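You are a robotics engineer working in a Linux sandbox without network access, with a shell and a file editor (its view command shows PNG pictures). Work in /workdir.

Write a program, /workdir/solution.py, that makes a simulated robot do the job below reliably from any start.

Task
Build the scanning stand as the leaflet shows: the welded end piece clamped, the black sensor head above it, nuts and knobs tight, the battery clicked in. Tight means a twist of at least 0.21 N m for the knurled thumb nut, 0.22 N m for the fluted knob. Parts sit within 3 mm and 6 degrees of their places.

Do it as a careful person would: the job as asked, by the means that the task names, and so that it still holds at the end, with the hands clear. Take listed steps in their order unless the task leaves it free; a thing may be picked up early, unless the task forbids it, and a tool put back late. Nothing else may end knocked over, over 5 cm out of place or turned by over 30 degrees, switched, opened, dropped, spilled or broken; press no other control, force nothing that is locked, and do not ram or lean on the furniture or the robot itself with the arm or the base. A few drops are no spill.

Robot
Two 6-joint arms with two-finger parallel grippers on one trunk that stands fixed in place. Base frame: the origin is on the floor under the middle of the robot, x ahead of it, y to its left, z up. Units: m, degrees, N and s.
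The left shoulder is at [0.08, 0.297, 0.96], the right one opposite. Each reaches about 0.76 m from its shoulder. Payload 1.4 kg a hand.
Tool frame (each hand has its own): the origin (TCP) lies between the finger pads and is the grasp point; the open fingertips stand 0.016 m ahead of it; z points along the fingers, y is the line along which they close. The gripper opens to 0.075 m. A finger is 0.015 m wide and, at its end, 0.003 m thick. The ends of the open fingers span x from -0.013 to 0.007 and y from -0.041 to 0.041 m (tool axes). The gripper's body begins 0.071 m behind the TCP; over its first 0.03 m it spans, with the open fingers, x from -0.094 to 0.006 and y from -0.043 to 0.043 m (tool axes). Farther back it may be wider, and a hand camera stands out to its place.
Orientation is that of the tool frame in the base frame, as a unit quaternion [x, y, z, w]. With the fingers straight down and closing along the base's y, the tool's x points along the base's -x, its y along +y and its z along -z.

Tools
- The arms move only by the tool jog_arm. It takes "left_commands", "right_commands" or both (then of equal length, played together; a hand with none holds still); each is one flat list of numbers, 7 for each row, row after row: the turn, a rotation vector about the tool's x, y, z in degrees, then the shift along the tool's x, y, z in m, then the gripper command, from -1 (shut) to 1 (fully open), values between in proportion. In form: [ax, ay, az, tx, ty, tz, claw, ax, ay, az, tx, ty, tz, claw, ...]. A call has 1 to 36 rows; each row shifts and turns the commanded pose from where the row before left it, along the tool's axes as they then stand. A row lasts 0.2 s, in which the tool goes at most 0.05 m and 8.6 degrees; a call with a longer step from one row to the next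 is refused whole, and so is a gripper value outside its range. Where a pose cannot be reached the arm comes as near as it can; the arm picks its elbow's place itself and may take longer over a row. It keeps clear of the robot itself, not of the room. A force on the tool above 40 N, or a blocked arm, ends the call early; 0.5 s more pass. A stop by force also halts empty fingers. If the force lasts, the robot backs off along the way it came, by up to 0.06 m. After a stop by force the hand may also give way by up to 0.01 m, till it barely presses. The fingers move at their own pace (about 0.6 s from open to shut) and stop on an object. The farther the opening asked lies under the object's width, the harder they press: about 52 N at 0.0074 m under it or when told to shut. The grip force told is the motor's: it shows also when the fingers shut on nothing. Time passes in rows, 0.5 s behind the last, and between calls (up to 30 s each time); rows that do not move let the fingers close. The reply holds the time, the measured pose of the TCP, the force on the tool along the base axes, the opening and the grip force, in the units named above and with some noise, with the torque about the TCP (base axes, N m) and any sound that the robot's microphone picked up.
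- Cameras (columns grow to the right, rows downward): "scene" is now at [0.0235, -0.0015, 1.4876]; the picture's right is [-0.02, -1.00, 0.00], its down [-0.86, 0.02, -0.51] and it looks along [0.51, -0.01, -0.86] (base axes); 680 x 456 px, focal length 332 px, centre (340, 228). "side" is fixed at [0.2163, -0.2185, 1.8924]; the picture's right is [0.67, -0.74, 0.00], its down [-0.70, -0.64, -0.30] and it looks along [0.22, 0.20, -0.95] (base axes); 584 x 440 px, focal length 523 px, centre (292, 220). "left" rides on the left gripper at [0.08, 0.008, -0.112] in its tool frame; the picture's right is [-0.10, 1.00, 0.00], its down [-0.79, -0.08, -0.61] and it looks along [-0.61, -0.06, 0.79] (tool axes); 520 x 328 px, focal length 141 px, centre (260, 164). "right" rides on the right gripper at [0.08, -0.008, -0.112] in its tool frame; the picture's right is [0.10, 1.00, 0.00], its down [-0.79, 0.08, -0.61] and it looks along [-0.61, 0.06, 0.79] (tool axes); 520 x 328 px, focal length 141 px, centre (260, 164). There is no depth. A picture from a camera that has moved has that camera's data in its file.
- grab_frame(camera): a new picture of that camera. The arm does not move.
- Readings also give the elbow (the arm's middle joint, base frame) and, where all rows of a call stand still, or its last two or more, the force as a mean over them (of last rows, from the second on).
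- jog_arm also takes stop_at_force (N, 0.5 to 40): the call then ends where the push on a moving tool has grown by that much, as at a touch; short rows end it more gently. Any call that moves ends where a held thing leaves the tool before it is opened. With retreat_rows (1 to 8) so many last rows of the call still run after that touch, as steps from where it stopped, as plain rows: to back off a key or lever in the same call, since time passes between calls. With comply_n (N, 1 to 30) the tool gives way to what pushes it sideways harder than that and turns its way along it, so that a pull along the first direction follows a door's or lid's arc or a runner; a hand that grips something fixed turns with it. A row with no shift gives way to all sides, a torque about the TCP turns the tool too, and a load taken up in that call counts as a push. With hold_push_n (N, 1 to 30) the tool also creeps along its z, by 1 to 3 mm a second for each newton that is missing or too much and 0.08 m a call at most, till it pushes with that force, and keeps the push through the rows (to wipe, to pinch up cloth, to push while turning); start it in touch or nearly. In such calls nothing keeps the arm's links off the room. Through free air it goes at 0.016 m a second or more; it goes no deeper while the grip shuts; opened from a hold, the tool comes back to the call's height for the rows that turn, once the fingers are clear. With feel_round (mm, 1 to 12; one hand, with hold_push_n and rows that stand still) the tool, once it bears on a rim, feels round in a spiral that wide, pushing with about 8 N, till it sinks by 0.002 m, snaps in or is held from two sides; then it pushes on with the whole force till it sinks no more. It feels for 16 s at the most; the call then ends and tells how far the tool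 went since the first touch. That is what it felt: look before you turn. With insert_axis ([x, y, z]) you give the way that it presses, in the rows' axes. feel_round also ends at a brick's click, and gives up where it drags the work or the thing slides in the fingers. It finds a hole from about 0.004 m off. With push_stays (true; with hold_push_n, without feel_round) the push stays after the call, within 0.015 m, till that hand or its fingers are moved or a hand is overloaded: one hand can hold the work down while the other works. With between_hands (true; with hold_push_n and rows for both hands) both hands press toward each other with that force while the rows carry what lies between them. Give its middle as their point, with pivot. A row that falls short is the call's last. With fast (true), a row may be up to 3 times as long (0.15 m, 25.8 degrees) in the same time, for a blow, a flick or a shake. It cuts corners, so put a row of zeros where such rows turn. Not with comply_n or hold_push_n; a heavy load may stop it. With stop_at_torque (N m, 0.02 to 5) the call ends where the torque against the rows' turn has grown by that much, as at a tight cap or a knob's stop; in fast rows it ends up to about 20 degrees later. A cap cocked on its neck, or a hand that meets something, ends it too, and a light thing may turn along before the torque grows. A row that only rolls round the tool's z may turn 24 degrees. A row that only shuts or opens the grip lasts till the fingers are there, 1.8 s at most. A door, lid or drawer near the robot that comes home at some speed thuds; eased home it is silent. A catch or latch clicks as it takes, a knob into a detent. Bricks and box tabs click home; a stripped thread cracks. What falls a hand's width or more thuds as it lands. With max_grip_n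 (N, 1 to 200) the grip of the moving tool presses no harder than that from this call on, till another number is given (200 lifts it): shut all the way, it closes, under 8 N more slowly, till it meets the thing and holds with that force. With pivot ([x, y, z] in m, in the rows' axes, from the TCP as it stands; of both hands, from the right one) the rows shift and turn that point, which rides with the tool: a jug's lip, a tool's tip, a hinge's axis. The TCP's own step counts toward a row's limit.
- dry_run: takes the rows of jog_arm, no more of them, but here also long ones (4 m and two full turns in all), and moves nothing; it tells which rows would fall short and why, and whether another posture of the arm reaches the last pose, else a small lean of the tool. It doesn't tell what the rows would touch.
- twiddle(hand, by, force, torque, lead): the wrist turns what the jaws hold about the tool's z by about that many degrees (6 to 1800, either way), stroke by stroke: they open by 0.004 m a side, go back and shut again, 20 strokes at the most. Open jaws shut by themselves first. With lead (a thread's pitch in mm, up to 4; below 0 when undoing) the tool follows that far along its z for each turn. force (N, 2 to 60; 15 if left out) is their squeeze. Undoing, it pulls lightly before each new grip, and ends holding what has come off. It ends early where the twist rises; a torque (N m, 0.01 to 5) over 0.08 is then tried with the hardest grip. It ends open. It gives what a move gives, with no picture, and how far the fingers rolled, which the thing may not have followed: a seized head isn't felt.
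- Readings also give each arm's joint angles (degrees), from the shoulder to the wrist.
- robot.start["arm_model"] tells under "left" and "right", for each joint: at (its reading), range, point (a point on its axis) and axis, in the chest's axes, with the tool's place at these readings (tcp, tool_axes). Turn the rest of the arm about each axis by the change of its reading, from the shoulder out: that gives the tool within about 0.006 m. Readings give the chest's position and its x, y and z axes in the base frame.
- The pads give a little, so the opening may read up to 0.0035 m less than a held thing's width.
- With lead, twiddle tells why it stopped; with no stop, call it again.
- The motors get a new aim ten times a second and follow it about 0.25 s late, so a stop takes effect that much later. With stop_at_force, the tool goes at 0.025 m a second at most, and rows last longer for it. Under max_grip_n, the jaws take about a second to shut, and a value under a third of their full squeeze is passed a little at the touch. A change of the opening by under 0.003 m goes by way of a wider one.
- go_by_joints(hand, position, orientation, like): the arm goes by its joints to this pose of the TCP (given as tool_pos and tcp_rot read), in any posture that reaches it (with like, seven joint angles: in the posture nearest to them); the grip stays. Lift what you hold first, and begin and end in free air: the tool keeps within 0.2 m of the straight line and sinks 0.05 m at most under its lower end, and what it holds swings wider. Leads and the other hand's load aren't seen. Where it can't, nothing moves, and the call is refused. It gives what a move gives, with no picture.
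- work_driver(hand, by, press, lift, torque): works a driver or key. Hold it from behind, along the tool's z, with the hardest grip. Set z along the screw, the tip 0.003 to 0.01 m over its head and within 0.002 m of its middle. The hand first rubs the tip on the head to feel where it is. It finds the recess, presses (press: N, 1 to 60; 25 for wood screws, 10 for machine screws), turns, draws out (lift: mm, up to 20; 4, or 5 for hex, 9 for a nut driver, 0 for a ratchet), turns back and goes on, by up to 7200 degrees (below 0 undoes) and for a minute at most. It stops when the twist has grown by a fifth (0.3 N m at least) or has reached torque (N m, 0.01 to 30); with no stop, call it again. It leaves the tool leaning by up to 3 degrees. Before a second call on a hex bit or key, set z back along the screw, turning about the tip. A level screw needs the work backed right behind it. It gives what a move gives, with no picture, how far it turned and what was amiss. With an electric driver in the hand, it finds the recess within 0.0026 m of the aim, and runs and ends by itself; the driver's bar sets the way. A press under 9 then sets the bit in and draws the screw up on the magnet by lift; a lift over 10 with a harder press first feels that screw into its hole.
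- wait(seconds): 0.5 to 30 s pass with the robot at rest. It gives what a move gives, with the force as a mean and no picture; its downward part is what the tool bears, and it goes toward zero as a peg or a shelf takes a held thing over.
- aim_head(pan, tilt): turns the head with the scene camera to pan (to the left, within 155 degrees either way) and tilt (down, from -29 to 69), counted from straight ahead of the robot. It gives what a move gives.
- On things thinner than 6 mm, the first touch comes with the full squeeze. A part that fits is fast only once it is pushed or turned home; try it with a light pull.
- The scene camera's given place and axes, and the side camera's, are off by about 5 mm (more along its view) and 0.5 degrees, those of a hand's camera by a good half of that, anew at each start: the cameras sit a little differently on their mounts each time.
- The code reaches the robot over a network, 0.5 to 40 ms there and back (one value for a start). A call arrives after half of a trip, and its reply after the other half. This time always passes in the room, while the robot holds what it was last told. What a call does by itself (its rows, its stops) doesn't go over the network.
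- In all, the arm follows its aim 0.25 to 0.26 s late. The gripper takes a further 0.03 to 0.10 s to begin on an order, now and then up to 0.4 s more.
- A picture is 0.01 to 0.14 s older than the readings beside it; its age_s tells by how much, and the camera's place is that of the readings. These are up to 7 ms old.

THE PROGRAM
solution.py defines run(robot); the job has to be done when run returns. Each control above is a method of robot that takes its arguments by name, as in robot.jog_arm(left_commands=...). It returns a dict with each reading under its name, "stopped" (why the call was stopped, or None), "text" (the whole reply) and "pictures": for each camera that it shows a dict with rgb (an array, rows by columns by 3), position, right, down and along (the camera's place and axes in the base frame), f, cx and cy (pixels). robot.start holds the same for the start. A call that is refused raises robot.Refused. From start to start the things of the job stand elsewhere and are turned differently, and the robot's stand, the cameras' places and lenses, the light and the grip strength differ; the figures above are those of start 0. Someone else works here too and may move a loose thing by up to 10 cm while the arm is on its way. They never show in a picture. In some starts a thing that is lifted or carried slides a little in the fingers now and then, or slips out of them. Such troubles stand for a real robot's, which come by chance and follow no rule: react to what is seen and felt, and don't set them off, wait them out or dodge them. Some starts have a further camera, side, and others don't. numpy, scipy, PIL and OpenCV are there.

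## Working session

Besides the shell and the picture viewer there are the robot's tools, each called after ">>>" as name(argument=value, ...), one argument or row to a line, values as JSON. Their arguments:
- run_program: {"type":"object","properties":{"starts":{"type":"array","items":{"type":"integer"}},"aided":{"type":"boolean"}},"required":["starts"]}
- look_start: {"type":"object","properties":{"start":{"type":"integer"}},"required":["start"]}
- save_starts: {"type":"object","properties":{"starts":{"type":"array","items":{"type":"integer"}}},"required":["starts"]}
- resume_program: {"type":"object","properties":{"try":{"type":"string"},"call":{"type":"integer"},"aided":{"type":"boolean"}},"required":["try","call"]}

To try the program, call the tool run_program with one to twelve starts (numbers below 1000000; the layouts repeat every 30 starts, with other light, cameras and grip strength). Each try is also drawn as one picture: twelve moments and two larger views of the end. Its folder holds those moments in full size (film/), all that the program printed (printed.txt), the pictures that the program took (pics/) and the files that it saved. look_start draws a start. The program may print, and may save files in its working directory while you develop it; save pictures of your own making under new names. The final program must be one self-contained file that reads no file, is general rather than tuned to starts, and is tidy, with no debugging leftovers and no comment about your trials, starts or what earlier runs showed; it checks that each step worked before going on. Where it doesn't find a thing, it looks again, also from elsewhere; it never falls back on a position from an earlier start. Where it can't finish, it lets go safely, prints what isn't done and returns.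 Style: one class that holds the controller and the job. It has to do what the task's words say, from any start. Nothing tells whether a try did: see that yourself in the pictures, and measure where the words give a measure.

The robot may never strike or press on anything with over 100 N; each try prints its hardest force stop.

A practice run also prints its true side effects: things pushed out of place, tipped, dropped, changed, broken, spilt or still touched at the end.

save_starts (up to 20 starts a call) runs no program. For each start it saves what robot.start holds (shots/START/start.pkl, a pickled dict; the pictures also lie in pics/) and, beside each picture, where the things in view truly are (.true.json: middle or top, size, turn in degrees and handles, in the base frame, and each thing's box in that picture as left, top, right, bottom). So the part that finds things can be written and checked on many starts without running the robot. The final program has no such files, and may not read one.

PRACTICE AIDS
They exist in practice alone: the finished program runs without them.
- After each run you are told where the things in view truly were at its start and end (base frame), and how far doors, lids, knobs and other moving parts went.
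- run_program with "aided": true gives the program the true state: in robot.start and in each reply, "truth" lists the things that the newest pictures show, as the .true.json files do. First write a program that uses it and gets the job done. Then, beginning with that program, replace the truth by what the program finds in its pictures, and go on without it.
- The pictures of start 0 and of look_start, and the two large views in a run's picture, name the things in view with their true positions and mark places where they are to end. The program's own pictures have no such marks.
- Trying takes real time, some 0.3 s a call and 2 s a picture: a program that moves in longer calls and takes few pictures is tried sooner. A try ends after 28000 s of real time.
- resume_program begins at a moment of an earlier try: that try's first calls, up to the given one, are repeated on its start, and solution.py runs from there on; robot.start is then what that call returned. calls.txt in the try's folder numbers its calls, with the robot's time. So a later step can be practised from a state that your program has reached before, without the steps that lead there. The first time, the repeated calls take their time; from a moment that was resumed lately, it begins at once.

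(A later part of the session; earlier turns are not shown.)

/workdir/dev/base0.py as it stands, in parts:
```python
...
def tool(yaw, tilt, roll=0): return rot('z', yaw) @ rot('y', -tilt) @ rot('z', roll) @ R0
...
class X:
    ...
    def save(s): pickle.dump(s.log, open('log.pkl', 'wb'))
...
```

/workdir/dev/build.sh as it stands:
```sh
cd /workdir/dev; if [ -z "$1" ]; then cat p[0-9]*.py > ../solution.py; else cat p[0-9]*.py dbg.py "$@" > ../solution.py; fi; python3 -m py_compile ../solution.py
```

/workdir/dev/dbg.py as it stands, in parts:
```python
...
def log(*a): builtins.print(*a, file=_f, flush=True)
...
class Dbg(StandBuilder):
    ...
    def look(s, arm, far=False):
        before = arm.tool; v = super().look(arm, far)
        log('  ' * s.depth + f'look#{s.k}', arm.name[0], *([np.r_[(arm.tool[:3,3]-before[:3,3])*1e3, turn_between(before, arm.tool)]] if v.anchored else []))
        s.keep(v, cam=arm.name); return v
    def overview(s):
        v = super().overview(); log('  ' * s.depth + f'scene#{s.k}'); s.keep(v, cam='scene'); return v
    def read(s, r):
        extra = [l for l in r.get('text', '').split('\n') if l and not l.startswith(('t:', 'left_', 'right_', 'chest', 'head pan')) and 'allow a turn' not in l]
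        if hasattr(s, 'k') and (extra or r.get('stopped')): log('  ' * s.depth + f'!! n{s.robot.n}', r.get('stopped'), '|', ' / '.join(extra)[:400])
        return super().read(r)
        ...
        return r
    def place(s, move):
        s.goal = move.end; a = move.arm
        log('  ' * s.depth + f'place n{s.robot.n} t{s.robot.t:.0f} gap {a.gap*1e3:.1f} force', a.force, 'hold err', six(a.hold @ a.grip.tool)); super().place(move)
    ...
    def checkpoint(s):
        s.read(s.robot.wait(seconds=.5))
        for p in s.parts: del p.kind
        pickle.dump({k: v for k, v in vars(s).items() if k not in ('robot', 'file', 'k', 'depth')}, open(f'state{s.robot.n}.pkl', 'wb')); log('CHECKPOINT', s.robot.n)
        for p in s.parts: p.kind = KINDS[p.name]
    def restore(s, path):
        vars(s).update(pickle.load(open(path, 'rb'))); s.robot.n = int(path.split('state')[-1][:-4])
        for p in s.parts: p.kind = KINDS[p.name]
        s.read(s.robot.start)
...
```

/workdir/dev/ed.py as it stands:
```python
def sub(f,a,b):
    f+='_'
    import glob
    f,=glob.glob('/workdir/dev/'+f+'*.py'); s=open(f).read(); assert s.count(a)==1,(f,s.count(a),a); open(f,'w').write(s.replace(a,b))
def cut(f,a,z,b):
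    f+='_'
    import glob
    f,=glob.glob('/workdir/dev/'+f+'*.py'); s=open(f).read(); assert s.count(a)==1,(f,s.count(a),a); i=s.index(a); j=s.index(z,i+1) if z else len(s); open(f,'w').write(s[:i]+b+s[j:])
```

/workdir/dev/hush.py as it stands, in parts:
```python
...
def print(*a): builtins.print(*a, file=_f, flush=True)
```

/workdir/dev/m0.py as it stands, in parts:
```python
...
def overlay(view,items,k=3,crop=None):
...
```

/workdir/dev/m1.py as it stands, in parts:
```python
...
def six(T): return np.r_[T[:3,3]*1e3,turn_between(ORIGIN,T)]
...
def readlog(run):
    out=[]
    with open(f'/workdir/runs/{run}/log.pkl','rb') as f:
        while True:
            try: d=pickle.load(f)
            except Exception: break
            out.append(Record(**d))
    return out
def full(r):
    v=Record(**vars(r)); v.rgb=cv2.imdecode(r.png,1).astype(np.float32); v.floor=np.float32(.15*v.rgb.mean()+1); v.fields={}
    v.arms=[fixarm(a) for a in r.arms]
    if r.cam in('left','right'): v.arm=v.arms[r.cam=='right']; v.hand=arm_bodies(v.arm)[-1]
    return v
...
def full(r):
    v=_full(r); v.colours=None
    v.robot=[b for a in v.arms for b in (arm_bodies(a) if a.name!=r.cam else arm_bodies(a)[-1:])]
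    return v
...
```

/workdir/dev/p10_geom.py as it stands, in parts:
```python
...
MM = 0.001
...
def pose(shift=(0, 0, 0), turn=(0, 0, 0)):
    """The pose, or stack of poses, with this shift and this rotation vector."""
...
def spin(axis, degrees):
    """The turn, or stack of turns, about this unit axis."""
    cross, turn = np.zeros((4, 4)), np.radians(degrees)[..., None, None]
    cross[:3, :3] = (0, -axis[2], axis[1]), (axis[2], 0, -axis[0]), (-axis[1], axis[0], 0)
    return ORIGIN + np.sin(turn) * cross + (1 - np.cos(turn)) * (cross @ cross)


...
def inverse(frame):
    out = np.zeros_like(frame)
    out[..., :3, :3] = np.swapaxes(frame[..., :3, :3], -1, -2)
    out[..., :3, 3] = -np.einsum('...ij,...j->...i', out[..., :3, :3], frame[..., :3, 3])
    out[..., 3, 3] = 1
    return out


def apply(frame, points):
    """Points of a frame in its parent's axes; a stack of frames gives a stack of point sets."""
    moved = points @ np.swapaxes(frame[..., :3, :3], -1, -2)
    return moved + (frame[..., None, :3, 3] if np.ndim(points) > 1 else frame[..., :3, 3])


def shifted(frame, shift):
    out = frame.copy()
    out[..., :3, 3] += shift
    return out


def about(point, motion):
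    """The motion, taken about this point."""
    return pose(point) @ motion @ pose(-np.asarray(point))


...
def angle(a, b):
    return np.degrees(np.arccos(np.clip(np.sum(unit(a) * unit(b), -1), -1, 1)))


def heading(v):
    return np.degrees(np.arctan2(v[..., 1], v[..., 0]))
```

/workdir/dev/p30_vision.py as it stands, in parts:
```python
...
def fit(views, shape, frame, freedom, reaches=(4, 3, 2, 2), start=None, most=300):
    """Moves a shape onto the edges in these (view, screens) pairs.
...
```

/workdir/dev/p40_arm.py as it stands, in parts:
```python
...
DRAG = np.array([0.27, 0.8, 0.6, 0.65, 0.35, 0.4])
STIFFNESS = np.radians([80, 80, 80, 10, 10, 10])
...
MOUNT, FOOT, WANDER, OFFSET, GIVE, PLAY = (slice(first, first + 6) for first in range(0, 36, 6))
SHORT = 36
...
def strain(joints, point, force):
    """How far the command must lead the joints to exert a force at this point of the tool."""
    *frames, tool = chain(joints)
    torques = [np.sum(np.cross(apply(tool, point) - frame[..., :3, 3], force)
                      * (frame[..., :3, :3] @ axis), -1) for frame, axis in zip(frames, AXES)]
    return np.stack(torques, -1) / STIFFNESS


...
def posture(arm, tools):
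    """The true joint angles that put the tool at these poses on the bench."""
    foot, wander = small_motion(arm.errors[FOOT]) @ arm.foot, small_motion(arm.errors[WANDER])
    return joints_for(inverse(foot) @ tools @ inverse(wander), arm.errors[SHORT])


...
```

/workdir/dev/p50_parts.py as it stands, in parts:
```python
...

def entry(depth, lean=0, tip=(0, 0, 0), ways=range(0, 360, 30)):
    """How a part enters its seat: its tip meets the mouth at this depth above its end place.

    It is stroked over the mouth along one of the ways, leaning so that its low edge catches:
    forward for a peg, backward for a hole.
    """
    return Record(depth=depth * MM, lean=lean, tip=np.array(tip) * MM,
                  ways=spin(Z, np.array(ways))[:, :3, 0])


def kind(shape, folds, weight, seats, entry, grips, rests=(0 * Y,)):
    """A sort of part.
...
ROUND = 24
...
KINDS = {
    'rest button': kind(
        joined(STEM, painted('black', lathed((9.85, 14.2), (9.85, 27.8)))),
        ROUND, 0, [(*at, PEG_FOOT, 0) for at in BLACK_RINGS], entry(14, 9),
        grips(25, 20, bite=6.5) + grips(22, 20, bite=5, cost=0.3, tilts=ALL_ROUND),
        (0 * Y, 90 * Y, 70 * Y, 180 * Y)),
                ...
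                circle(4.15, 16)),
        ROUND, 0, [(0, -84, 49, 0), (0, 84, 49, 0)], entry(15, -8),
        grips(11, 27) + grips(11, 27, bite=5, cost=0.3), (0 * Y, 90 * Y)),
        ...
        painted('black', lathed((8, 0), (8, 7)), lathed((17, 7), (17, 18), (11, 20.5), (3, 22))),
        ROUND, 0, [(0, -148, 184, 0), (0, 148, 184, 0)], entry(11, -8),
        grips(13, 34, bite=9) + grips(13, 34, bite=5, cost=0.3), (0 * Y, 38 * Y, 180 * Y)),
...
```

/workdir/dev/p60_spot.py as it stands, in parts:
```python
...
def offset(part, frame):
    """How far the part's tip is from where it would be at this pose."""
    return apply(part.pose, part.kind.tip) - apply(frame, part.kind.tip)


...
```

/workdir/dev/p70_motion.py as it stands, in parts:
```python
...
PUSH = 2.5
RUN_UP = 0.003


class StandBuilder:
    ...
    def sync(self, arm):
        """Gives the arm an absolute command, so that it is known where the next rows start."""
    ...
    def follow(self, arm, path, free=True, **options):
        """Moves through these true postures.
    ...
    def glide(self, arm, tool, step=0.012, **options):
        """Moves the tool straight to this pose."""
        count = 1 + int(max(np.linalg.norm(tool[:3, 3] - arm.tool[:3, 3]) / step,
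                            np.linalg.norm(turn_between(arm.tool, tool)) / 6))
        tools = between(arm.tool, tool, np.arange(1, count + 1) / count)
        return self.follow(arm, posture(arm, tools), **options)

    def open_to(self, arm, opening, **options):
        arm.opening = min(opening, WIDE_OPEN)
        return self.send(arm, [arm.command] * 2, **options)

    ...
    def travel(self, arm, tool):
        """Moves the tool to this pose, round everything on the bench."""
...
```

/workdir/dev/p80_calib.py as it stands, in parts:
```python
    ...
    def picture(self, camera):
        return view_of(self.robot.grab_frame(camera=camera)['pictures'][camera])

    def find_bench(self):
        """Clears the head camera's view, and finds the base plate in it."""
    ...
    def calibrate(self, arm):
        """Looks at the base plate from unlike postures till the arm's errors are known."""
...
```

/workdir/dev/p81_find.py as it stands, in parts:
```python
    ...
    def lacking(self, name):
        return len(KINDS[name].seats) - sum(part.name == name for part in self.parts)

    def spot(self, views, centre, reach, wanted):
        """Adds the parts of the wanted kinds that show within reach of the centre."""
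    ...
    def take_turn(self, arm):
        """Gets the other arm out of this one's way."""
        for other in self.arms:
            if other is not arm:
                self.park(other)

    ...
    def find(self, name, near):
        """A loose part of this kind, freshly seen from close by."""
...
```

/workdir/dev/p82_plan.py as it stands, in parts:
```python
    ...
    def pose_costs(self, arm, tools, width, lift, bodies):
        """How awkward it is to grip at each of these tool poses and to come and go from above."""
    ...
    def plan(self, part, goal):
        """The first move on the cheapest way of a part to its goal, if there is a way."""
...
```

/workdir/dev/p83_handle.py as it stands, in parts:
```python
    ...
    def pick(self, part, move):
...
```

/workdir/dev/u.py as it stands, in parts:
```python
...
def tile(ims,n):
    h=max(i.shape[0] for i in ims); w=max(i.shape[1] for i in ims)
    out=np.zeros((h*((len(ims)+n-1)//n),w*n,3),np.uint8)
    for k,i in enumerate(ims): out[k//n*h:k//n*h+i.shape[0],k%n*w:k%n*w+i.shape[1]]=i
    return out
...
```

```bash
cd /workdir/dev; cat > e10.py <<'E'
def run(robot):
    s=Dbg(robot); s.restore('/workdir/runs/024_start1/state638.pkl')
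    try:
        arm=s.arms[0]; K=KINDS['knurled thumb nut']; F=K.seats[1]
        def arc(a,b,h=0,step=8): 
            y=np.linspace(a,b,int(abs(a-b)/step)+2)[1:]; return posture(arm,shifted(F,h*Z)@spin(Z,y)@arm.grip.tool)
        def tq(): return arm.moment[2]+np.cross(arm.tool[:3,3]-F[:3,3],arm.force)[2]
        def tq2():
            q=arm.posture; dq=posture(arm,about(F[:3,3],spin(Z,-.5))@arm.tool)-posture(arm,about(F[:3,3],spin(Z,.5))@arm.tool)
            return np.sum((arm.command-arm.joints)*STIFFNESS*dq)
        def yaw():
            s.picture('left'); return [t['yaw'] for t in s.robot.truth if 'nut' in t['name'] and t['centre'][2]>.78]
        now=0
        for g,n in ((0,8),(12,10),(20,12),(30,12),(200,30)):
            s.open_to(arm,.035); s.follow(arm,arc(now,10),free=False); s.sync(arm); s.follow(arm,arc(10,0),free=False); now=0; log('grip',g,'yaw',yaw())
            if g: s.open_to(arm,0,max_grip_n=g)
            out=[]
            for k in range(n):
                r=s.follow(arm,arc(now,now-2),free=False); now-=2
                out.append(f'{heading((arm.tool@inverse(arm.grip.tool))[:3,0])-now:.1f}/{tq():.2f}/{tq2():.2f}')
            log(r['left_gripper_force'],' '.join(out))
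        s.open_to(arm,.035); log(yaw())
    except Exception: log(traceback.format_exc())
E
sh build.sh e10.py
```

```text
(no output)
```

>>> resume_program(
  try="024_start1",
  call=638,
  aided=true,
)

```text
start 1: the program ran to its end; ended at 1104 s after 103 calls; force stops 0; side effects: none; picture: runs/025_start1/film.png
truly, at the start (base frame, m): rest button middle [0.265, 0.123, 0.754], turned -148.0 degrees; rest button middle [0.358, 0.453, 0.754], turned 86.0 degrees; rest button middle [0.462, 0.491, 0.754], turned -93.0 degrees; locating pin middle [0.399, 0.476, 0.761], turned 137.0 degrees; locating pin middle [0.324, 0.186, 0.761], turned 11.0 degrees; reference target middle [0.518, 0.325, 0.768], turned -163.0 degrees; reference target middle [0.52, 0.227, 0.768], turned 118.0 degrees; welded end piece middle [0.366, -0.265, 0.761], turned 62.0 degrees; strap clamp middle [0.277, 0.414, 0.746], turned 101.0 degrees; strap clamp middle [0.492, 0.395, 0.754], turned 77.0 degrees; square post middle [0.595, 0.35, 0.83], turned -90.0 degrees; square post middle [0.595, 0.286, 0.83], turned -90.0 degrees; sensor bridge middle [0.326, 0.0, 0.762], turned -90.0 degrees; black sensor head middle [0.505, -0.295, 0.78], turned 130.0 degrees; knurled thumb nut middle [0.284, 0.212, 0.748], turned 173.0 degrees; knurled thumb nut middle [0.428, 0.412, 0.748], turned -81.0 degrees
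truly, at the end (base frame, m): locating pin middle [0.455, 0.05, 0.768], turned -101.0 degrees; locating pin middle [0.455, -0.05, 0.768], turned -102.0 degrees; reference target middle [0.518, 0.325, 0.768], turned -163.0 degrees; reference target middle [0.52, 0.227, 0.768], turned 118.0 degrees; welded end piece middle [0.482, 0.0, 0.797], turned -90.0 degrees; strap clamp middle [0.482, 0.081, 0.775], turned 90.0 degrees; strap clamp middle [0.482, -0.081, 0.776], turned -90.0 degrees; square post middle [0.595, 0.35, 0.83], turned -90.0 degrees; square post middle [0.595, 0.286, 0.83], turned -90.0 degrees; sensor bridge middle [0.326, 0.0, 0.762], turned -90.0 degrees; black sensor head middle [0.505, -0.295, 0.78], turned 130.0 degrees; knurled thumb nut middle [0.482, 0.084, 0.797], turned 123.0 degrees; knurled thumb nut middle [0.428, 0.412, 0.748], turned -81.0 degrees; fluted knob middle [0.646, -0.292, 0.751], turned -22.0 degrees; fluted knob middle [0.537, -0.418, 0.751], turned -135.0 degrees; sensor battery middle [0.619, -0.115, 0.754], turned 159.0 degrees
```

```bash
cd /workdir/runs; cut -c1-700 025_start1/out.txt | grep -v "look#"
```

```text
grip 0 yaw [158.0]
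0.0 -0.0/0.07/0.51 0.3/0.03/0.52 0.1/0.09/0.33 0.2/0.09/0.34 0.4/0.04/0.38 0.2/0.10/0.32 -0.1/0.06/0.17 0.2/0.03/0.16
grip 12 yaw [158.0]
8.3 1.0/0.24/0.53 0.8/0.20/0.58 0.9/0.16/0.51 0.6/0.12/0.43 0.5/0.15/0.47 0.6/0.14/0.42 0.7/0.13/0.47 0.5/0.09/0.25 1.0/0.12/0.26 0.5/0.05/0.25
grip 20 yaw [158.0]
16.1 0.9/0.18/0.53 1.0/0.20/0.67 0.8/0.17/0.47 0.9/0.15/0.47 1.0/0.15/0.54 0.7/0.15/0.37 0.9/0.16/0.34 1.0/0.13/0.34 0.5/-0.00/0.30 0.6/0.09/0.31 0.8/0.10/0.34 1.2/0.18/0.39
grip 30 yaw [157.0]
27.8 1.4/0.23/0.72 1.6/0.25/0.69 1.6/0.22/0.63 1.6/0.25/0.64 1.2/0.16/0.63 1.4/0.22/0.58 1.2/0.19/0.57 1.1/0.18/0.48 0.7/0.12/0.40 0.3/0.08/0.23 0.5/0.12/0.24 1.5/0.23/0.45
grip 200 yaw [156.0]
60.1 1.4/0.24/0.68 1.7/0.27/0.75 2.0/0.34/0.85 2.1/0.35/0.86 2.1/0.46/0.70 2.0/0.40/0.67 2.5/0.45/0.81 2.7/0.44/0.90 2.8/0.48/0.80 3.0/0.49/0.84 2.9/0.55/0.81 3.1/0.65/0.82 3.2/0.59/0.83 3.5/0.68/0.86 3.6/0.67/0.87 3.9/0.66/0.94 3.9/0.71/0.96 4.2/0.77/1.04 4.2/0.73/1.02 4.2/0.73/0.90 4.1/0.83/1.00 3.5/0.69/0.98 3.2/0.63/0.95 2.9/0.59/0.91 2.6/0.50/0.99 2.4/0.43/0.88 1.7/0.35/0.82 2.1/0.41/1.09 2.2/0.44/1.10 2.8/0.59/1.47
[123.0]
```

```bash
cd /workdir/dev
cat > p85_screw.py <<'E'

    # -------------------------------------------------------- screwing

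    def longest_stroke(self, part):
        """The arm, the grip and the part's poses along the longest turn that a hand can give it."""
        frames, strokes = part.goal @ spin(Z, np.arange(720, 0, -6)), []
        for arm in self.arms:
            bodies = self.bodies(arm, part, alone=True)
            for grip in part.kind.grips:
                costs = self.pose_costs(arm, frames @ grip.tool, grip.width, 0.02, bodies)
                run = max(np.split(np.arange(len(frames)), np.flatnonzero(costs > 2)), key=len)[1:]
                strokes.append((np.sum(3 - grip.cost - costs[run]), arm, grip, frames[run]))
        return max(strokes, key=lambda one: one[0])[1:]

    def height_on_stud(self, arm, part):
        """Looks how far a part on its stud still is above its seat."""
        view = self.look(arm)
        part.pose = fit([(view, view.robot + self.bodies(arm, part)[1:])], part.kind.shape,
                        part.pose, np.diag([0.3 * MM, 0.3 * MM, 3 * MM, 0.1, 0.1, 0.01])).pose
        height = offset(part, part.goal)[2]
        part.pose = shifted(part.goal, height * Z)
        return height

    @staticmethod
    def twist(arm, part):
        """The torque with which the part resists being done up."""
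        return arm.moment[2] + np.cross(arm.tool[:3, 3] - part.pose[:3, 3], arm.force)[2]

    def tighten(self, arm, part, tools):
        """Turns on through these tool poses, step by step, till the twist is well over tight."""
        twists = []
        for tool in tools[:10]:
            self.follow(arm, posture(arm, tool[None]), free=False)
            twists.append(self.twist(arm, part))
            if np.mean(twists[-2:]) > FIRM_TWIST:
                return True
        return False

    def screw(self, part):
        """Runs a nut or a knob down its stud, stroke by stroke, and does it up tight."""
        arm, grip, frames = self.longest_stroke(part)
        self.take_turn(arm)
        arm.opening, height = grip.width + 0.009, offset(part, part.goal)[2]
        self.travel(arm, shifted(frames[0], (height + 0.025) * Z) @ grip.tool)
        self.glide(arm, shifted(frames[0], height * Z) @ grip.tool)
        for _ in range(6000 // (6 * len(frames))):
            height = self.height_on_stud(arm, part)
            tools = shifted(frames, height * Z) @ grip.tool
            self.open_to(arm, 0)
            stopped = self.follow(arm, posture(arm, shifted(tools, -2 * MM * Z)), free=False,
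                                  stop_at_torque=0.22)['stopped']
            done = np.argmin(np.linalg.norm(tools[:, :3, :3] - arm.tool[:3, :3], axis=(1, 2)))
            tight = stopped and self.tighten(arm, part, tools[done + 1:])
            self.open_to(arm, grip.width + 0.009)
            if tight:
                self.height_on_stud(arm, part)
                return self.glide(arm, shifted(arm.tool, 0.03 * Z))
            self.follow(arm, posture(arm, tools[done::-1]), free=False)
        raise RuntimeError(f'the {part.name} does not get tight')
E
python3 - <<'E'
from ed import *
import re
sub('p70',"RUN_UP = 0.003\n","RUN_UP = 0.003\nFIRM_TWIST = 0.48\n")
sub('p50',"def entry(depth, lean=0, tip=(0, 0, 0), ways=range(0, 360, 30)):","def entry(depth, lean=0, tip=(0, 0, 0), ways=range(0, 360, 30), thread=0):")
sub('p50',"lean=lean, tip=np.array(tip) * MM,","lean=lean, tip=np.array(tip) * MM, thread=thread * MM,")
sub('p50',"entry(15, -8),","entry(7.5, -8, thread=7.5),")
sub('p50',"entry(11, -8),","entry(5, -8, thread=6),")
s=open('p50_parts.py').read(); W=iter([.4,.4,4.2,1,.6,.4,1.3,3,.3,3,.6])
s=re.sub(r"\n        (ROUND|\d), 0, \[",lambda m:f"\n        {m[1]}, {next(W)}, [",s); open('p50_parts.py','w').write(s)
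s=open('dbg.py').read()
s=s.replace("    def place(s, move):","""    def follow(s, arm, path, free=True, **o):
        d = arm.drag.copy(); r = super().follow(arm, path, free, **o)
        if free and arm.part and arm.part.kind.weight > .9:
            v = strain(arm.posture, apply(arm.hold, arm.part.kind.shape.middle), Z); log('  ' * s.depth + f'weight {((arm.command - arm.joints - arm.ways * DRAG) / DRAG) @ (v / DRAG) / ((v / DRAG) @ (v / DRAG)):.1f}')
        return r
    def twist(s, arm, part):
        t = super().twist(arm, part); log('  ' * s.depth + f'twist {t:.2f}'); return t
    def height_on_stud(s, arm, part):
        h = super().height_on_stud(arm, part); log('  ' * s.depth + f'height {h*1e3:.1f} t{s.robot.t:.0f}', [(t['centre'][2], t['yaw']) for t in s.robot.truth if t['name'] == part.name and t['centre'][2] > .78]); return h
    def place(s, move):""")
open('dbg.py','w').write(s)
E
cat > e8.py <<'E'
def job(s,names):
    for name in names:
        for i,F in enumerate(KINDS[name].seats):
            if any(p.name==name and p.seat==i for p in s.parts): continue
            s.checkpoint(); goal=Record(pose=shifted(F,KINDS[name].thread*Z),depth=KINDS[name].depth,seat=i,cost=0); near=F[:3,3]
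            for k in range(4):
                part=s.find(name,near); m=s.plan(part,goal); s.pick(part,m); s.place(m); near=part.pose[:3,3]
                if m.seat is not None: break
            part.goal=F
            if part.kind.thread: s.checkpoint(); s.screw(part)
    s.checkpoint()
def run(robot):
    s=Dbg(robot)
    if robot.start['t']>0: s.restore(STATE)
    else:
        s.find_bench(); s.spot([s.overview()],.1*X,.64,KINDS); log('lack',[n for n in KINDS if s.lacking(n)])
        for a in s.arms: s.calibrate(a); log(a.errors[OFFSET],a.errors[SHORT])
    try: job(s,list(KINDS))
    except Exception: log(traceback.format_exc())
E
echo "STATE='/workdir/runs/022_start1/state494.pkl'" > st.py; sh build.sh e8.py st.py
```

```text
(no output)
```

>>> resume_program(
  try="022_start1",
  call=494,
  aided=true,
)

```text
start 1: the program ran to its end; ended at 2162 s after 704 calls; force stops 0; side effects: none; picture: runs/026_start1/film.png
truly, at the start (base frame, m): rest button middle [0.265, 0.123, 0.754], turned -148.0 degrees; rest button middle [0.358, 0.453, 0.754], turned 86.0 degrees; rest button middle [0.462, 0.491, 0.754], turned -93.0 degrees; locating pin middle [0.399, 0.476, 0.761], turned 137.0 degrees; locating pin middle [0.324, 0.186, 0.761], turned 11.0 degrees; reference target middle [0.518, 0.325, 0.768], turned -163.0 degrees; reference target middle [0.52, 0.227, 0.768], turned 118.0 degrees; welded end piece middle [0.366, -0.265, 0.761], turned 62.0 degrees; strap clamp middle [0.277, 0.414, 0.746], turned 101.0 degrees; strap clamp middle [0.492, 0.395, 0.754], turned 77.0 degrees; square post middle [0.595, 0.35, 0.83], turned -90.0 degrees; square post middle [0.595, 0.286, 0.83], turned -90.0 degrees; sensor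 bridge middle [0.326, 0.0, 0.762], turned -90.0 degrees; black sensor head middle [0.505, -0.295, 0.78], turned 130.0 degrees; knurled thumb nut middle [0.284, 0.212, 0.748], turned 173.0 degrees; knurled thumb nut middle [0.428, 0.412, 0.748], turned -81.0 degrees
truly, at the end (base frame, m): rest button middle [0.509, -0.05, 0.762], turned 27.0 degrees; rest button middle [0.455, 0.0, 0.762], turned 12.0 degrees; locating pin middle [0.455, 0.05, 0.768], turned -101.0 degrees; locating pin middle [0.455, -0.05, 0.768], turned -102.0 degrees; reference target middle [0.42, 0.1, 0.776], turned 179.0 degrees; reference target middle [0.544, -0.1, 0.776], turned 159.0 degrees; welded end piece middle [0.482, 0.0, 0.797], turned -90.0 degrees; strap clamp middle [0.482, 0.081, 0.775], turned 91.0 degrees; strap clamp middle [0.482, -0.081, 0.775], turned -90.0 degrees; square post middle [0.482, 0.148, 0.848], turned -90.0 degrees; square post middle [0.482, -0.148, 0.848], turned 179.0 degrees; sensor bridge middle [0.482, 0.0, 0.922], turned -90.0 degrees; black sensor head middle [0.505, -0.295, 0.78], turned 130.0 degrees; knurled thumb nut middle [0.482, -0.084, 0.797], turned 62.0 degrees; knurled thumb nut middle [0.482, 0.084, 0.797], turned -138.0 degrees; fluted knob middle [0.482, -0.148, 0.933], turned -164.0 degrees
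```

```bash
cd /workdir/runs; cut -c1-170 026_start1/out.txt | grep -vE "look#|^ *b |track|^pick|^plan n|find ->|release" | head -150
```

```text
CHECKPOINT 495
find n495 t706 knurled thumb nut [  0.0 -84.0  49.0]
  plan -> right grip[ -4.5   0.0  17.7   0.0 153.0   0.0] -> [ -0.0 -84.0  56.5  -0.0   0.0  45.0] seat 0 q[ 25.8  38.6   4.0 -67.9   9.0  17.0]
place n513 t737 gap 26.6 force [-0.4 -0.6 -2.6] hold err [ 3.5 -0.0  0.6 -0.0  0.5  0.0]
hold found 0.72/103 amt [ 0.3 -0.1 -0.1 -0.2  0.0] > [-197.3  298.5  -42.1    1.2   -0.6   44.9] -2.6
hold found 0.83/103 amt [ 0.1  0.6  0.0 -0.0 -0.0] > [ 1.9  0.1 20.2 -0.2 -0.0 -0.2] -0.2
insert n517 t742 right [ -0.0 -84.0  56.5  -0.0   0.0  45.0]
  hook n517 t742 right [ -0.0 -84.0  64.0  -0.0   0.0  45.0]
    hold found 0.88/101 amt [ 0.1  0.3 -0.1 -0.1  0.0] > [-2.5  2.3 12.3 -2.1 -8.0  0.0] 1.2
    hook -> True
  sink n525 t750 right [ -0.0 -84.0  56.5  -0.0   0.0  45.0]
  hold found 0.85/101 amt [ 0.4 -0.1  0.0 -0.3 -0.0] > [ 0.4  0.3 -0.2 -0.6 -0.9  0.1] 5.8
CHECKPOINT 533
screw n533 t758 knurled thumb nut
  height 7.2 t765 [(0.805, 125.0)]
  height 6.3 t787 [(0.804, -102.0)]
  height 5.6 t809 [(0.803, 30.0)]
  height 4.8 t831 [(0.802, 164.0)]
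  height 4.2 t852 [(0.801, -62.0)]
  height 3.5 t872 [(0.801, 71.0)]
  height 2.6 t894 [(0.8, -159.0)]
  height 1.6 t915 [(0.799, -20.0)]
  height 1.2 t936 [(0.798, 115.0)]
  height 0.1 t957 [(0.797, -111.0)]
  !! n603 stopped in row 4 (right hand): the torque grew by the amount asked; the commanded pose is now the measured one | stopped in row 4 (right hand): the torque grew 
  twist 0.74
  !! n606 None | right hand out of reach, approached as far as the arm can: row 1 (row 1: the arm can't take that pose from this posture; short by 0.0 m and 5.0 degrees)
  height -0.1 t972 [(0.797, 62.0)]
CHECKPOINT 609
find n609 t974 knurled thumb nut [ 0.0 84.0 49.0]
  plan -> left grip[ -2.2   0.0  18.7   0.0 171.0   0.0] -> [  0.0  84.0  56.5   0.0  -0.0 -30.0] seat 1 q[-27.3  54.9 -27.7 -35.4  -0.9  -2.8]
place n627 t1000 gap 26.0 force [-0.4 -0.7 -2.7] hold err [-0.3  0.0 -0.8  0.0  0.0  0.0]
hold found 0.90/91 amt [ 0.0 -0.3 -0.0  0.5  0.0] > [-53.7 328.9 -39.9   0.6   0.7  17.6] -2.7
hold found 0.97/93 amt [ 0.1 -0.1  0.1 -0.1 -0.0] > [-2.0 -0.8 21.5 -0.2 -0.2 -0.1] -0.5
insert n631 t1004 left [  0.0  84.0  56.5   0.0  -0.0 -30.0]
  hook n631 t1004 left [  0.0  84.0  64.0   0.0  -0.0 -30.0]
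    hold found 0.96/93 amt [-0.1  0.1  0.0 -0.0  0.0] > [-4.4  3.3 10.5 -3.7 -6.6  0.0] -0.2
    hook -> True
  sink n641 t1014 left [  0.0  84.0  56.5   0.0  -0.0 -30.0]
  hold found 0.98/91 amt [ 0.1 -0.0 -0.0  0.8  0.0] > [ 0.2 -0.3 -0.2 -0.2  0.5 -0.1] 4.6
CHECKPOINT 649
screw n649 t1022 knurled thumb nut
  height 7.7 t1029 [(0.797, 62.0), (0.805, -101.0)]
  height 6.9 t1050 [(0.797, 62.0), (0.804, 32.0)]
  !! n662 stopped in row 5 (left hand): the torque grew by the amount asked; the commanded pose is now the measured one | stopped in row 5 (left hand): the torque grew by
  twist 0.10
  twist 0.04
  twist 0.09
  twist 0.08
  twist 0.08
  twist 0.03
  twist 0.04
  twist 0.08
  twist 0.08
  twist 0.06
  height 6.6 t1068 [(0.797, 62.0), (0.804, -46.0)]
  height 5.8 t1092 [(0.797, 62.0), (0.803, 85.0)]
  !! n685 stopped in row 9 (left hand): the torque grew by the amount asked; the commanded pose is now the measured one | stopped in row 9 (left hand): the torque grew by
  twist 0.04
  twist 0.08
  twist 0.03
  twist 0.05
  twist 0.05
  twist 0.09
  twist 0.05
  twist 0.03
  twist 0.04
  twist 0.07
  height 5.5 t1111 [(0.797, 62.0), (0.802, -15.0)]
  height 4.8 t1133 [(0.797, 62.0), (0.802, 116.0)]
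  height 4.0 t1158 [(0.797, 62.0), (0.801, -111.0)]
  height 3.1 t1182 [(0.797, 62.0), (0.8, 20.0)]
  height 2.3 t1209 [(0.797, 62.0), (0.799, 152.0)]
  !! n729 stopped in row 32 (left hand): the torque grew by the amount asked; the commanded pose is now the measured one | stopped in row 32 (left hand): the torque grew 
  twist 0.09
  twist 0.02
  twist 0.02
  twist 0.08
  twist 0.04
  twist 0.06
  twist 0.06
  twist 0.05
  height 1.5 t1238 [(0.797, 62.0), (0.798, -75.0)]
  height 0.8 t1261 [(0.797, 62.0), (0.798, 57.0)]
  !! n751 stopped in row 32 (left hand): the torque grew by the amount asked; the commanded pose is now the measured one | stopped in row 32 (left hand): the torque grew 
  twist 0.37
  twist 0.44
  twist 0.57
  height -0.0 t1278 [(0.797, 62.0), (0.797, -138.0)]
CHECKPOINT 759
find n759 t1280 reference target [  62.0 -100.0    8.0]
  plan -> left grip[ -6.4   0.0  48.9   0.0 135.0   0.0] -> [  62.0 -100.0    8.0   -0.0   -0.0  -30.0] seat 0 q[-41.3  61.8 -26.7 -78.8   7.3   8.4]
place n773 t1298 gap 22.4 force [ 1.1  0.2 -2.5] hold err [-1.6 -0.0 -0.7 -0.0 -0.1  0.0]
hold found 0.87/130 amt [ 0.1  0.5 -0.9 -0.6  0.0] > [-25.0 324.8  15.9  -1.0  -0.6 -42.1] -2.5
hold found 0.83/135 amt [ 0.1  0.0 -1.0 -0.3  0.0] > [-0.9 -1.3 26.3  0.3 -0.5 -0.2] 0.7
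insert n777 t1304 left [  62.0 -100.0    8.0   -0.0   -0.0  -30.0]
  hook n777 t1304 left [  62.0 -100.0   22.0   -0.0   -0.0  -30.0]
    hold found 0.87/133 amt [ 0.0  0.0 -0.3 -0.4  0.0] > [ 3.9  2.2 19.5  7.5 -5.2  0.2] -0.1
    hook -> True
  sink n783 t1309 left [  62.0 -100.0    8.0   -0.0   -0.0  -30.0]
  hold found 0.93/86 amt [ 0.1 -0.3 -0.1  0.1  0.0] > [ 1.2 -0.8  0.2  0.8 -0.4  0.2] 6.1
CHECKPOINT 792
find n792 t1319 reference target [-62.0 100.0   8.0]
  plan -> left grip[ -2.2   0.0  51.7   0.0 171.0   0.0] -> [-62.0 100.0   8.0   0.0  -0.0  75.0] seat 1 q[-27.0  40.9   1.4 -39.6   8.3 102.0]
place n807 t1347 gap 22.0 force [ 1.0 -1.2 -2.7] hold err [ 0.9  0.0 -0.0  0.0 -0.1  0.0]
hold found 0.96/106 amt [-1.1 -0.3  0.0  0.3 -0.0] > [100.6 227.4  18.4  -0.3  -0.6  17.9] -2.7
hold found 0.90/107 amt [ 0.1 -0.4  0.0  0.0  0.0] > [-1.7  0.4 26.5 -0.5  0.5  0.0] -0.2
insert n811 t1351 left [-62.0 100.0   8.0   0.0  -0.0  75.0]
  hook n811 t1351 left [-62.0 100.0  22.0   0.0  -0.0  75.0]
    hold found 0.92/109 amt [-0.2 -0.2  0.1  0.1 -0.0] > [-2.5  2.0 16.9  2.3  8.6  0.3] 0.2
    hook -> True
  sink n820 t1359 left [-62.0 100.0   8.0   0.0  -0.0  75.0]
  hold found 0.84/70 amt [-0.1 -0.2  0.1 -0.3 -0.0] > [ 0.8  1.5 -1.6 -0.2  0.5  0.1] 6.4
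CHECKPOINT 828
find n828 t1368 square post [   0.0 -148.0   22.0]
  plan -> left grip[ -0.6   0.0  99.2   0.0 126.0   0.0] -> [  -0.0 -148.0   22.0   -0.0    0.0  -90.0] seat 0 q[-38.8  60.0 -35.6 -64.6 -39.6 -36.0]
  weight 1.5
place n843 t1390 gap 17.6 force [-0.1 -0.2 -4.0] hold err [ 0.4  0.0 -0.7 -0.0  0.1  0.0]
hold found 0.96/154 amt [ 0.1 -0.2  0.3 -0.8 -0.4] > [111.8 435.1  17.5  -0.8  -0.6  89.8] -4.0
weight 1.7
hold found 0.97/154 amt [ 0.0 -0.0  0.0 -0.1  0.1] > [-1.7 -0.6 42.3  0.0  0.0 -0.3] -2.1
insert n847 t1396 left [  -0.0 -148.0   22.0   -0.0    0.0  -90.0]
  hook n847 t1396 left [  -0.0 -148.0   52.0   -0.0    0.0  -90.0]
    weight 1.5
    hold found 0.95/152 amt [-0.7  0.0 -0.1  0.4  0.2] > [ 2.7 -1.2 35.0 -3.2 -3.4  0.3] -2.2
    hook -> True
  sink n859 t1407 left [  -0.0 -148.0   22.0   -0.0    0.0  -90.0]
  hold found 0.98/98 amt [ 0.7  0.3 -0.3  0.5  0.5] > [-0.1 -0.7 -0.4  0.4 -0.2  0.2] 5.5
CHECKPOINT 868
find n868 t1417 square post [  0.0 148.0  22.0]
  plan -> left grip[ -0.9   0.0  99.5   0.0 153.0   0.0] -> [ -0.0 148.0  22.0   0.0   0.0   0.0] seat 1 q[-21.6  30.4   5.9 -60.8   9.0  19.3]
  weight 2.3
place n884 t1442 gap 17.6 force [ 1.3 -0.4 -3.5] hold err [ 3.7  0.0  1.0 -0.0  0.7  0.0]
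hold found 0.91/141 amt [-0.8  0.1 -0.5 -0.5  0.1] > [113.8 202.2  22.4   0.1  -0.7  -0.3] -3.5
weight 1.2
hold found 0.95/140 amt [-0.0 -0.0 -0.0  0.0 -0.1] > [-3.4  0.8 37.0  0.2  0.8 -0.1] 0.7
insert n888 t1446 left [ -0.0 148.0  22.0   0.0   0.0   0.0]
  hook n888 t1446 left [ -0.0 148.0  52.0   0.0   0.0   0.0]
    weight 1.8
    hold found 0.92/131 amt [ 0.0 -0.1 -0.0  0.0 -0.0] > [ 0.8  3.3 31.8  3.7 -3.1 -0.1] -0.4
    hook -> True
  sink n900 t1457 left [ -0.0 148.0  22.0   0.0   0.0   0.0]
  hold found 0.93/105 amt [ 0.1  0.1  0.2  0.2 -0.1] > [ 0.6  0.1  0.8  0.2 -0.1 -0.3] 3.1
CHECKPOINT 924
find n924 t1484 sensor bridge [  0.0   0.0 174.0]
  plan -> right grip[ -3.2   0.0   7.6   0.0 144.0   0.0] -> [  0.0   0.0 174.0   0.0   0.0  90.0] seat 0 q[ 29.2  45.9 -32.8 -32.2  31.6  55.3]
  weight 3.4
place n942 t1510 gap 55.6 force [-0.6  1.0 -6.1] hold err [-1.7 -0.0 -0.5 -0.0 -0.1 -0.0]
hold found 0.82/210 amt [-0.0  0.3  0.0  0.0 -0.2] > [-158.2   -2.3 -134.0   -0.6    0.3   -0.1] -6.1
weight 4.4
```

```bash
cd /workdir/runs; sed -n '/CHECKPOINT 924/,$p' 026_start1/out.txt | cut -c1-150 | grep -vE "track|^pick|^plan n|find ->|release|!!.*torque grew" | awk '/twist/{printf "%s ",$2; next}1' | awk 'NR<75 || !/look#/' | head -130; stat -c '%y %n' 02[2-6]_start1/film.png
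```

```text
CHECKPOINT 924
find n924 t1484 sensor bridge [  0.0   0.0 174.0]
  look#71 r [-0.0  0.2  0.1  0.1  0.1 -0.1]
  look#72 r [ 0.1 -0.7 -0.1 -0.3  0.1 -0.1]
  plan -> right grip[ -3.2   0.0   7.6   0.0 144.0   0.0] -> [  0.0   0.0 174.0   0.0   0.0  90.0] seat 0 q[ 29.2  45.9 -32.8 -32.2  31.6  55.3]
  look#73 r [ 0.2  0.1 -0.0  0.1  0.1  0.0]
  look#74 r [ 0.5 -1.0 -0.4 -0.1  0.1 -0.0]
  weight 3.4
place n942 t1510 gap 55.6 force [-0.6  1.0 -6.1] hold err [-1.7 -0.0 -0.5 -0.0 -0.1 -0.0]
look#75 r [-0.1 -0.3  0.1  0.0  0.1 -0.0]
hold found 0.82/210 amt [-0.0  0.3  0.0  0.0 -0.2] > [-158.2   -2.3 -134.0   -0.6    0.3   -0.1] -6.1
weight 4.4
look#76 r
hold found 0.79/211 amt [-0.1  0.2  0.1 -0.0 -0.2] > [-2.2 -2.3 29.8 -0.7  0.6 -0.2] -6.0
insert n946 t1515 right [  0.0   0.0 174.0   0.0   0.0  90.0]
  hook n946 t1515 right [  0.0   0.0 195.0   0.0   0.0  90.0]
    weight 3.9
    look#77 r
    hold found 0.82/211 amt [ 0.0  0.1 -0.0 -0.0 -0.0] > [-4.4 -0.1 23.1 -0.2 -7.6 -0.1] -1.5
    b [ 0.0  0.0 -2.5] > [-1.7 -2.1 17.5 -0.2 -7.6 -0.3] -1.7
    b [ 0.5  0.2 -2.5] > [-2.2 -0.5 18.3 -0.1 -8.1 -0.2] 0.8
    b [ 1.0  0.1 -2.5] > [-0.1 -0.9 17.6 -0.2 -8.3 -0.3] -3.5
    b [ 1.5  0.3 -2.5] > [ 1.0 -0.6 12.2 -0.2 -8.1 -0.4] -3.2
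    hook -> True
  sink n954 t1522 right [  0.0   0.0 174.0   0.0   0.0  90.0]
    b [-0.0  0.0 -3.5] > [-1.1 -2.8  2.4 -1.4 -0.1 -0.3] -5.9
    b [ 0.0  0.0 -3.5] > [ 0.2 -0.8 -2.4 -0.1  0.0 -0.2] 1.5
  b [-0.0 -0.0 -2.5] > [ 0.9 -0.9 -2.8 -0.0 -0.1 -0.1] 1.0
  look#78 r
  hold found 0.83/210 amt [ 0.0  0.0  0.1  0.1 -0.1] > [ 0.9 -0.9 -2.8 -0.1 -0.2 -0.1] 1.0
  b [-0.0 -0.0 -8.0] > [ 1.0 -0.2 -2.6 -0.0 -0.3 -0.1] 8.0
  b [0.0 0.0 0.0] > [-0.4  1.5 -2.6  0.1 -0.3 -0.1] -3.8
CHECKPOINT 963
find n963 t1531 fluted knob [   0.0 -148.0  184.0]
  look#79 r [ 0.5  0.8  0.8  0.1 -0.1 -0.1]
  look#80 r
  plan -> right grip[ -4.1   0.0  18.8   0.0 153.0   0.0] -> [  -0.0 -148.0  190.0    0.0    0.0  -30.0] seat 0 q[ 24.2  30.6 -15.7 -30.8 -21.2 -51.2]
  look#81 r [ 0.2  0.4  0.5 -0.1 -0.1 -0.0]
  look#82 r
place n978 t1557 gap 32.2 force [-0.1 -0.2 -3.1] hold err [-0.1 -0.0  0.6 -0.0 -0.1  0.0]
look#83 r
hold found 0.67/70 amt [-0.6  0.2  0.0 -0.6  0.0] > [ 163.5 -143.5 -180.2    0.9   -0.7   56.5] -3.1
look#84 r [ 0.1  0.1  0.4  0.1 -0.0  0.0]
hold found 0.75/72 amt [ 0.0  0.0 -0.1  0.0  0.0] > [ 0.3 -0.5 22.2  0.3 -0.3  0.0] 1.0
insert n982 t1562 right [  -0.0 -148.0  190.0    0.0    0.0  -30.0]
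  hook n982 t1562 right [  -0.0 -148.0  195.0    0.0    0.0  -30.0]
    look#85 r [-0.1 -0.5  0.3 -0.0  0.0 -0.1]
    hold found 0.68/72 amt [ 0.1  0.3  0.1  0.1 -0.0] > [ 0.1 -2.5 11.2  8.0 -0.1 -0.2] 0.8
    b [-0.0  0.0 -2.5] > [ 1.4 -2.5  1.8  7.9 -0.2 -0.0] 2.4
    b [-0.1  0.5 -2.5] > [ 2.5 -1.5  1.4  8.1 -0.6  0.1] 3.7
    b [-0.4  0.9 -2.5] > [ 2.3 -1.3  1.1  8.1 -0.6  0.1] 2.5
    b [-0.5  1.4 -2.5] > [ 2.3 -0.8  1.3  8.2 -0.3  0.3] 0.3
    b [-0.7  1.9 -2.5] > [ 1.8  0.2  1.4  8.3 -0.3  0.3] 0.5
    b [-0.8  2.4 -2.5] > [ 1.8  0.9  1.5  8.3 -0.4  0.5] 2.5
    b [-1.0  2.8 -2.5] > [ 1.5  1.5  1.6  8.4 -0.4  0.4] 0.8
    b [-1.0  3.4 -2.5] > [ 1.4  2.1  1.6  8.3 -0.2  0.5] -0.3
    b [-1.1  3.8 -2.5] > [ 0.7  3.0  1.7  8.4 -0.2  0.4] -0.2
    b [-0.6  4.5 -2.5] > [ 0.4  5.0  1.7  8.7 -0.1  0.6] 0.1
    hook -> True
  sink n996 t1575 right [  -0.0 -148.0  190.0    0.0    0.0  -30.0]
    b [-0.0 -0.0 -3.5] > [ 1.2  1.7 -0.3  0.1 -0.5  0.2] 1.1
  b [-0.0 -0.0 -2.5] > [ 1.2  1.7 -0.2  0.1 -0.6  0.2] 0.8
  look#86 r [-0.7  0.2 -0.0  0.1  0.2  0.0]
  hold found 0.70/70 amt [ 0.3  0.0  0.1 -1.3 -0.0] > [ 0.6  1.9 -0.5 -0.5 -1.5  0.2] 0.8
  b [-0.0 -0.0 -8.0] > [ 1.6  3.6 -1.6 -0.4 -0.6  0.3] 5.2
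  b [0.0 0.0 0.0] > [ 1.7  2.8 -0.6 -0.6 -0.7  0.2] 4.2
CHECKPOINT 1004
screw n1004 t1583 fluted knob
  look#87 r [-0.1 -0.5  0.1  0.0  0.1  0.1]
  height 6.8 t1591 [(0.94, -78.0)]
  look#88 r [ 0.1 -0.2 -0.2  0.0  0.0  0.1]
  height 7.0 t1605 [(0.94, 132.0)]
  look#89 r [ 0.1 -0.4 -0.3  0.0 -0.0  0.0]
  height 6.2 t1620 [(0.939, -18.0)]
  height 5.8 t1635 [(0.939, -167.0)]
  height 5.0 t1652 [(0.938, 43.0)]
  height 4.5 t1667 [(0.938, -106.0)]
  height 4.4 t1683 [(0.937, 104.0)]
  height 3.5 t1698 [(0.937, -45.0)]
  height 2.8 t1714 [(0.936, 166.0)]
  height 2.6 t1729 [(0.936, 17.0)]
  height 2.1 t1744 [(0.935, -133.0)]
  height 1.4 t1759 [(0.935, 78.0)]
  height 1.0 t1774 [(0.934, -71.0)]
  height 0.6 t1793 [(0.934, 140.0)]
  height 0.2 t1809 [(0.933, -10.0)]
  height -0.1 t1824 [(0.933, -138.0)]
  height 0.0 t1838 [(0.933, -142.0)]
  height -0.0 t1853 [(0.933, -144.0)]
  !! n1095 stopped in row 27 (right hand): the held thing left the tool; the commanded pose is now the measured one | stopped in row 27 (right hand): 
  height -0.3 t1868 [(0.933, -145.0)]
  height -0.3 t1883 [(0.933, -148.0)]
  height -0.2 t1898 [(0.933, -149.0)]
  height -0.0 t1912 [(0.933, -150.0)]
  height 0.0 t1926 [(0.933, -151.0)]
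  height -0.3 t1940 [(0.933, -152.0)]
  height -0.2 t1955 [(0.933, -153.0)]
  height 0.2 t1969 [(0.933, -154.0)]
  height 0.2 t1983 [(0.933, -155.0)]
  height -0.1 t1998 [(0.933, -156.0)]
  height -0.3 t2012 [(0.933, -157.0)]
  height -0.3 t2028 [(0.933, -158.0)]
  height 0.1 t2043 [(0.933, -159.0)]
  height -0.5 t2058 [(0.933, -160.0)]
  height -0.7 t2073 [(0.933, -160.0)]
  height 0.3 t2090 [(0.933, -161.0)]
  height -0.2 t2104 [(0.933, -162.0)]
  height 0.2 t2119 [(0.933, -163.0)]
  height -0.3 t2134 [(0.933, -163.0)]
  height 0.3 t2148 [(0.933, -164.0)]
  RAISED screw the fluted knob does not get tight
Traceback (most recent call last):
  File "solution.py", line 1829, in run
    try: job(s,list(KINDS))
         ~~~^^^^^^^^^^^^^^^
  File "solution.py", line 1821, in job
    if part.kind.thread: s.checkpoint(); s.screw(part)
                                         ~~~~~~~^^^^^^
  File "solution.py", line 1804, in call
    try: out = getattr(StandBuilder, name)(s, *a, **k)
               ~~~~~~~~~~~~~~~~~~~~~~~~~~~^^^^^^^^^^^^
  File "solution.py", line 1731, in screw
    raise RuntimeError(f'the {part.name} does not get tight')
RuntimeError: the fluted knob does not get tight

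1970-01-01 00:00:00.000000000 +0000 022_start1/film.png
1970-01-01 00:00:00.000000000 +0000 023_start1/film.png
1970-01-01 00:00:00.000000000 +0000 024_start1/film.png
1970-01-01 00:00:00.000000000 +0000 025_start1/film.png
1970-01-01 00:00:00.000000000 +0000 026_start1/film.png
```

```bash
cd /workdir/dev; rm -f ../v/*; cat > an34.py <<'E'
exec(open('m1.py').read())
L=readlog(sys.argv[1]); name=[n for n in KINDS if sys.argv[2] in n][0]; K=KINDS[name]; z,h=int(sys.argv[3]),int(sys.argv[4])
ims=[]
for k in map(int,sys.argv[5:]):
    l=L[k]; v=full(l); F=min([p[1] for p in l.parts if p[0]==name],key=lambda F:np.linalg.norm(F[:3,3]-v.arm.tool[:3,3]))
    ims.append(overlay(v,[(K.shape,F,v.robot)],z,(apply(F,K.shape.middle),h)))
u.save('a',u.tile(ims,1200//(2*h)))
E
python3 an34.py 026_start1 knob 5 200 79 80 82 86 88 104; python3 -c "
exec(open('m1.py').read())
L=readlog('026_start1'); print({t['name']:t['size'] for l in L for t in l.truth}); a=full(L[104]).arm; print(angle(a.tool[:3,2],-Z),six(a.tool),a.posture)"
```

```text
{'rest button': [0.02, 0.02, 0.028], 'locating pin': [0.016, 0.016, 0.041], 'reference target': [0.024, 0.024, 0.056], 'welded end piece': [0.13, 0.08, 0.043], 'strap clamp': [0.054, 0.022, 0.027], 'square post': [0.018, 0.018, 0.173], 'sensor bridge': [0.324, 0.056, 0.016], 'black sensor head': [0.08, 0.05, 0.081], 'knurled thumb nut': [0.028, 0.027, 0.016], 'fluted knob': [0.034, 0.034, 0.022], 'sensor battery': [0.044, 0.032, 0.028], 'scanning stand leaflet': [0.42, 0.193, 0.265]}
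63.417550770988086 [  -0.01 -154.78  198.06  -93.48   84.79   58.05] [  2.67  42.24 -19.93 -15.17  63.38  96.77]
```

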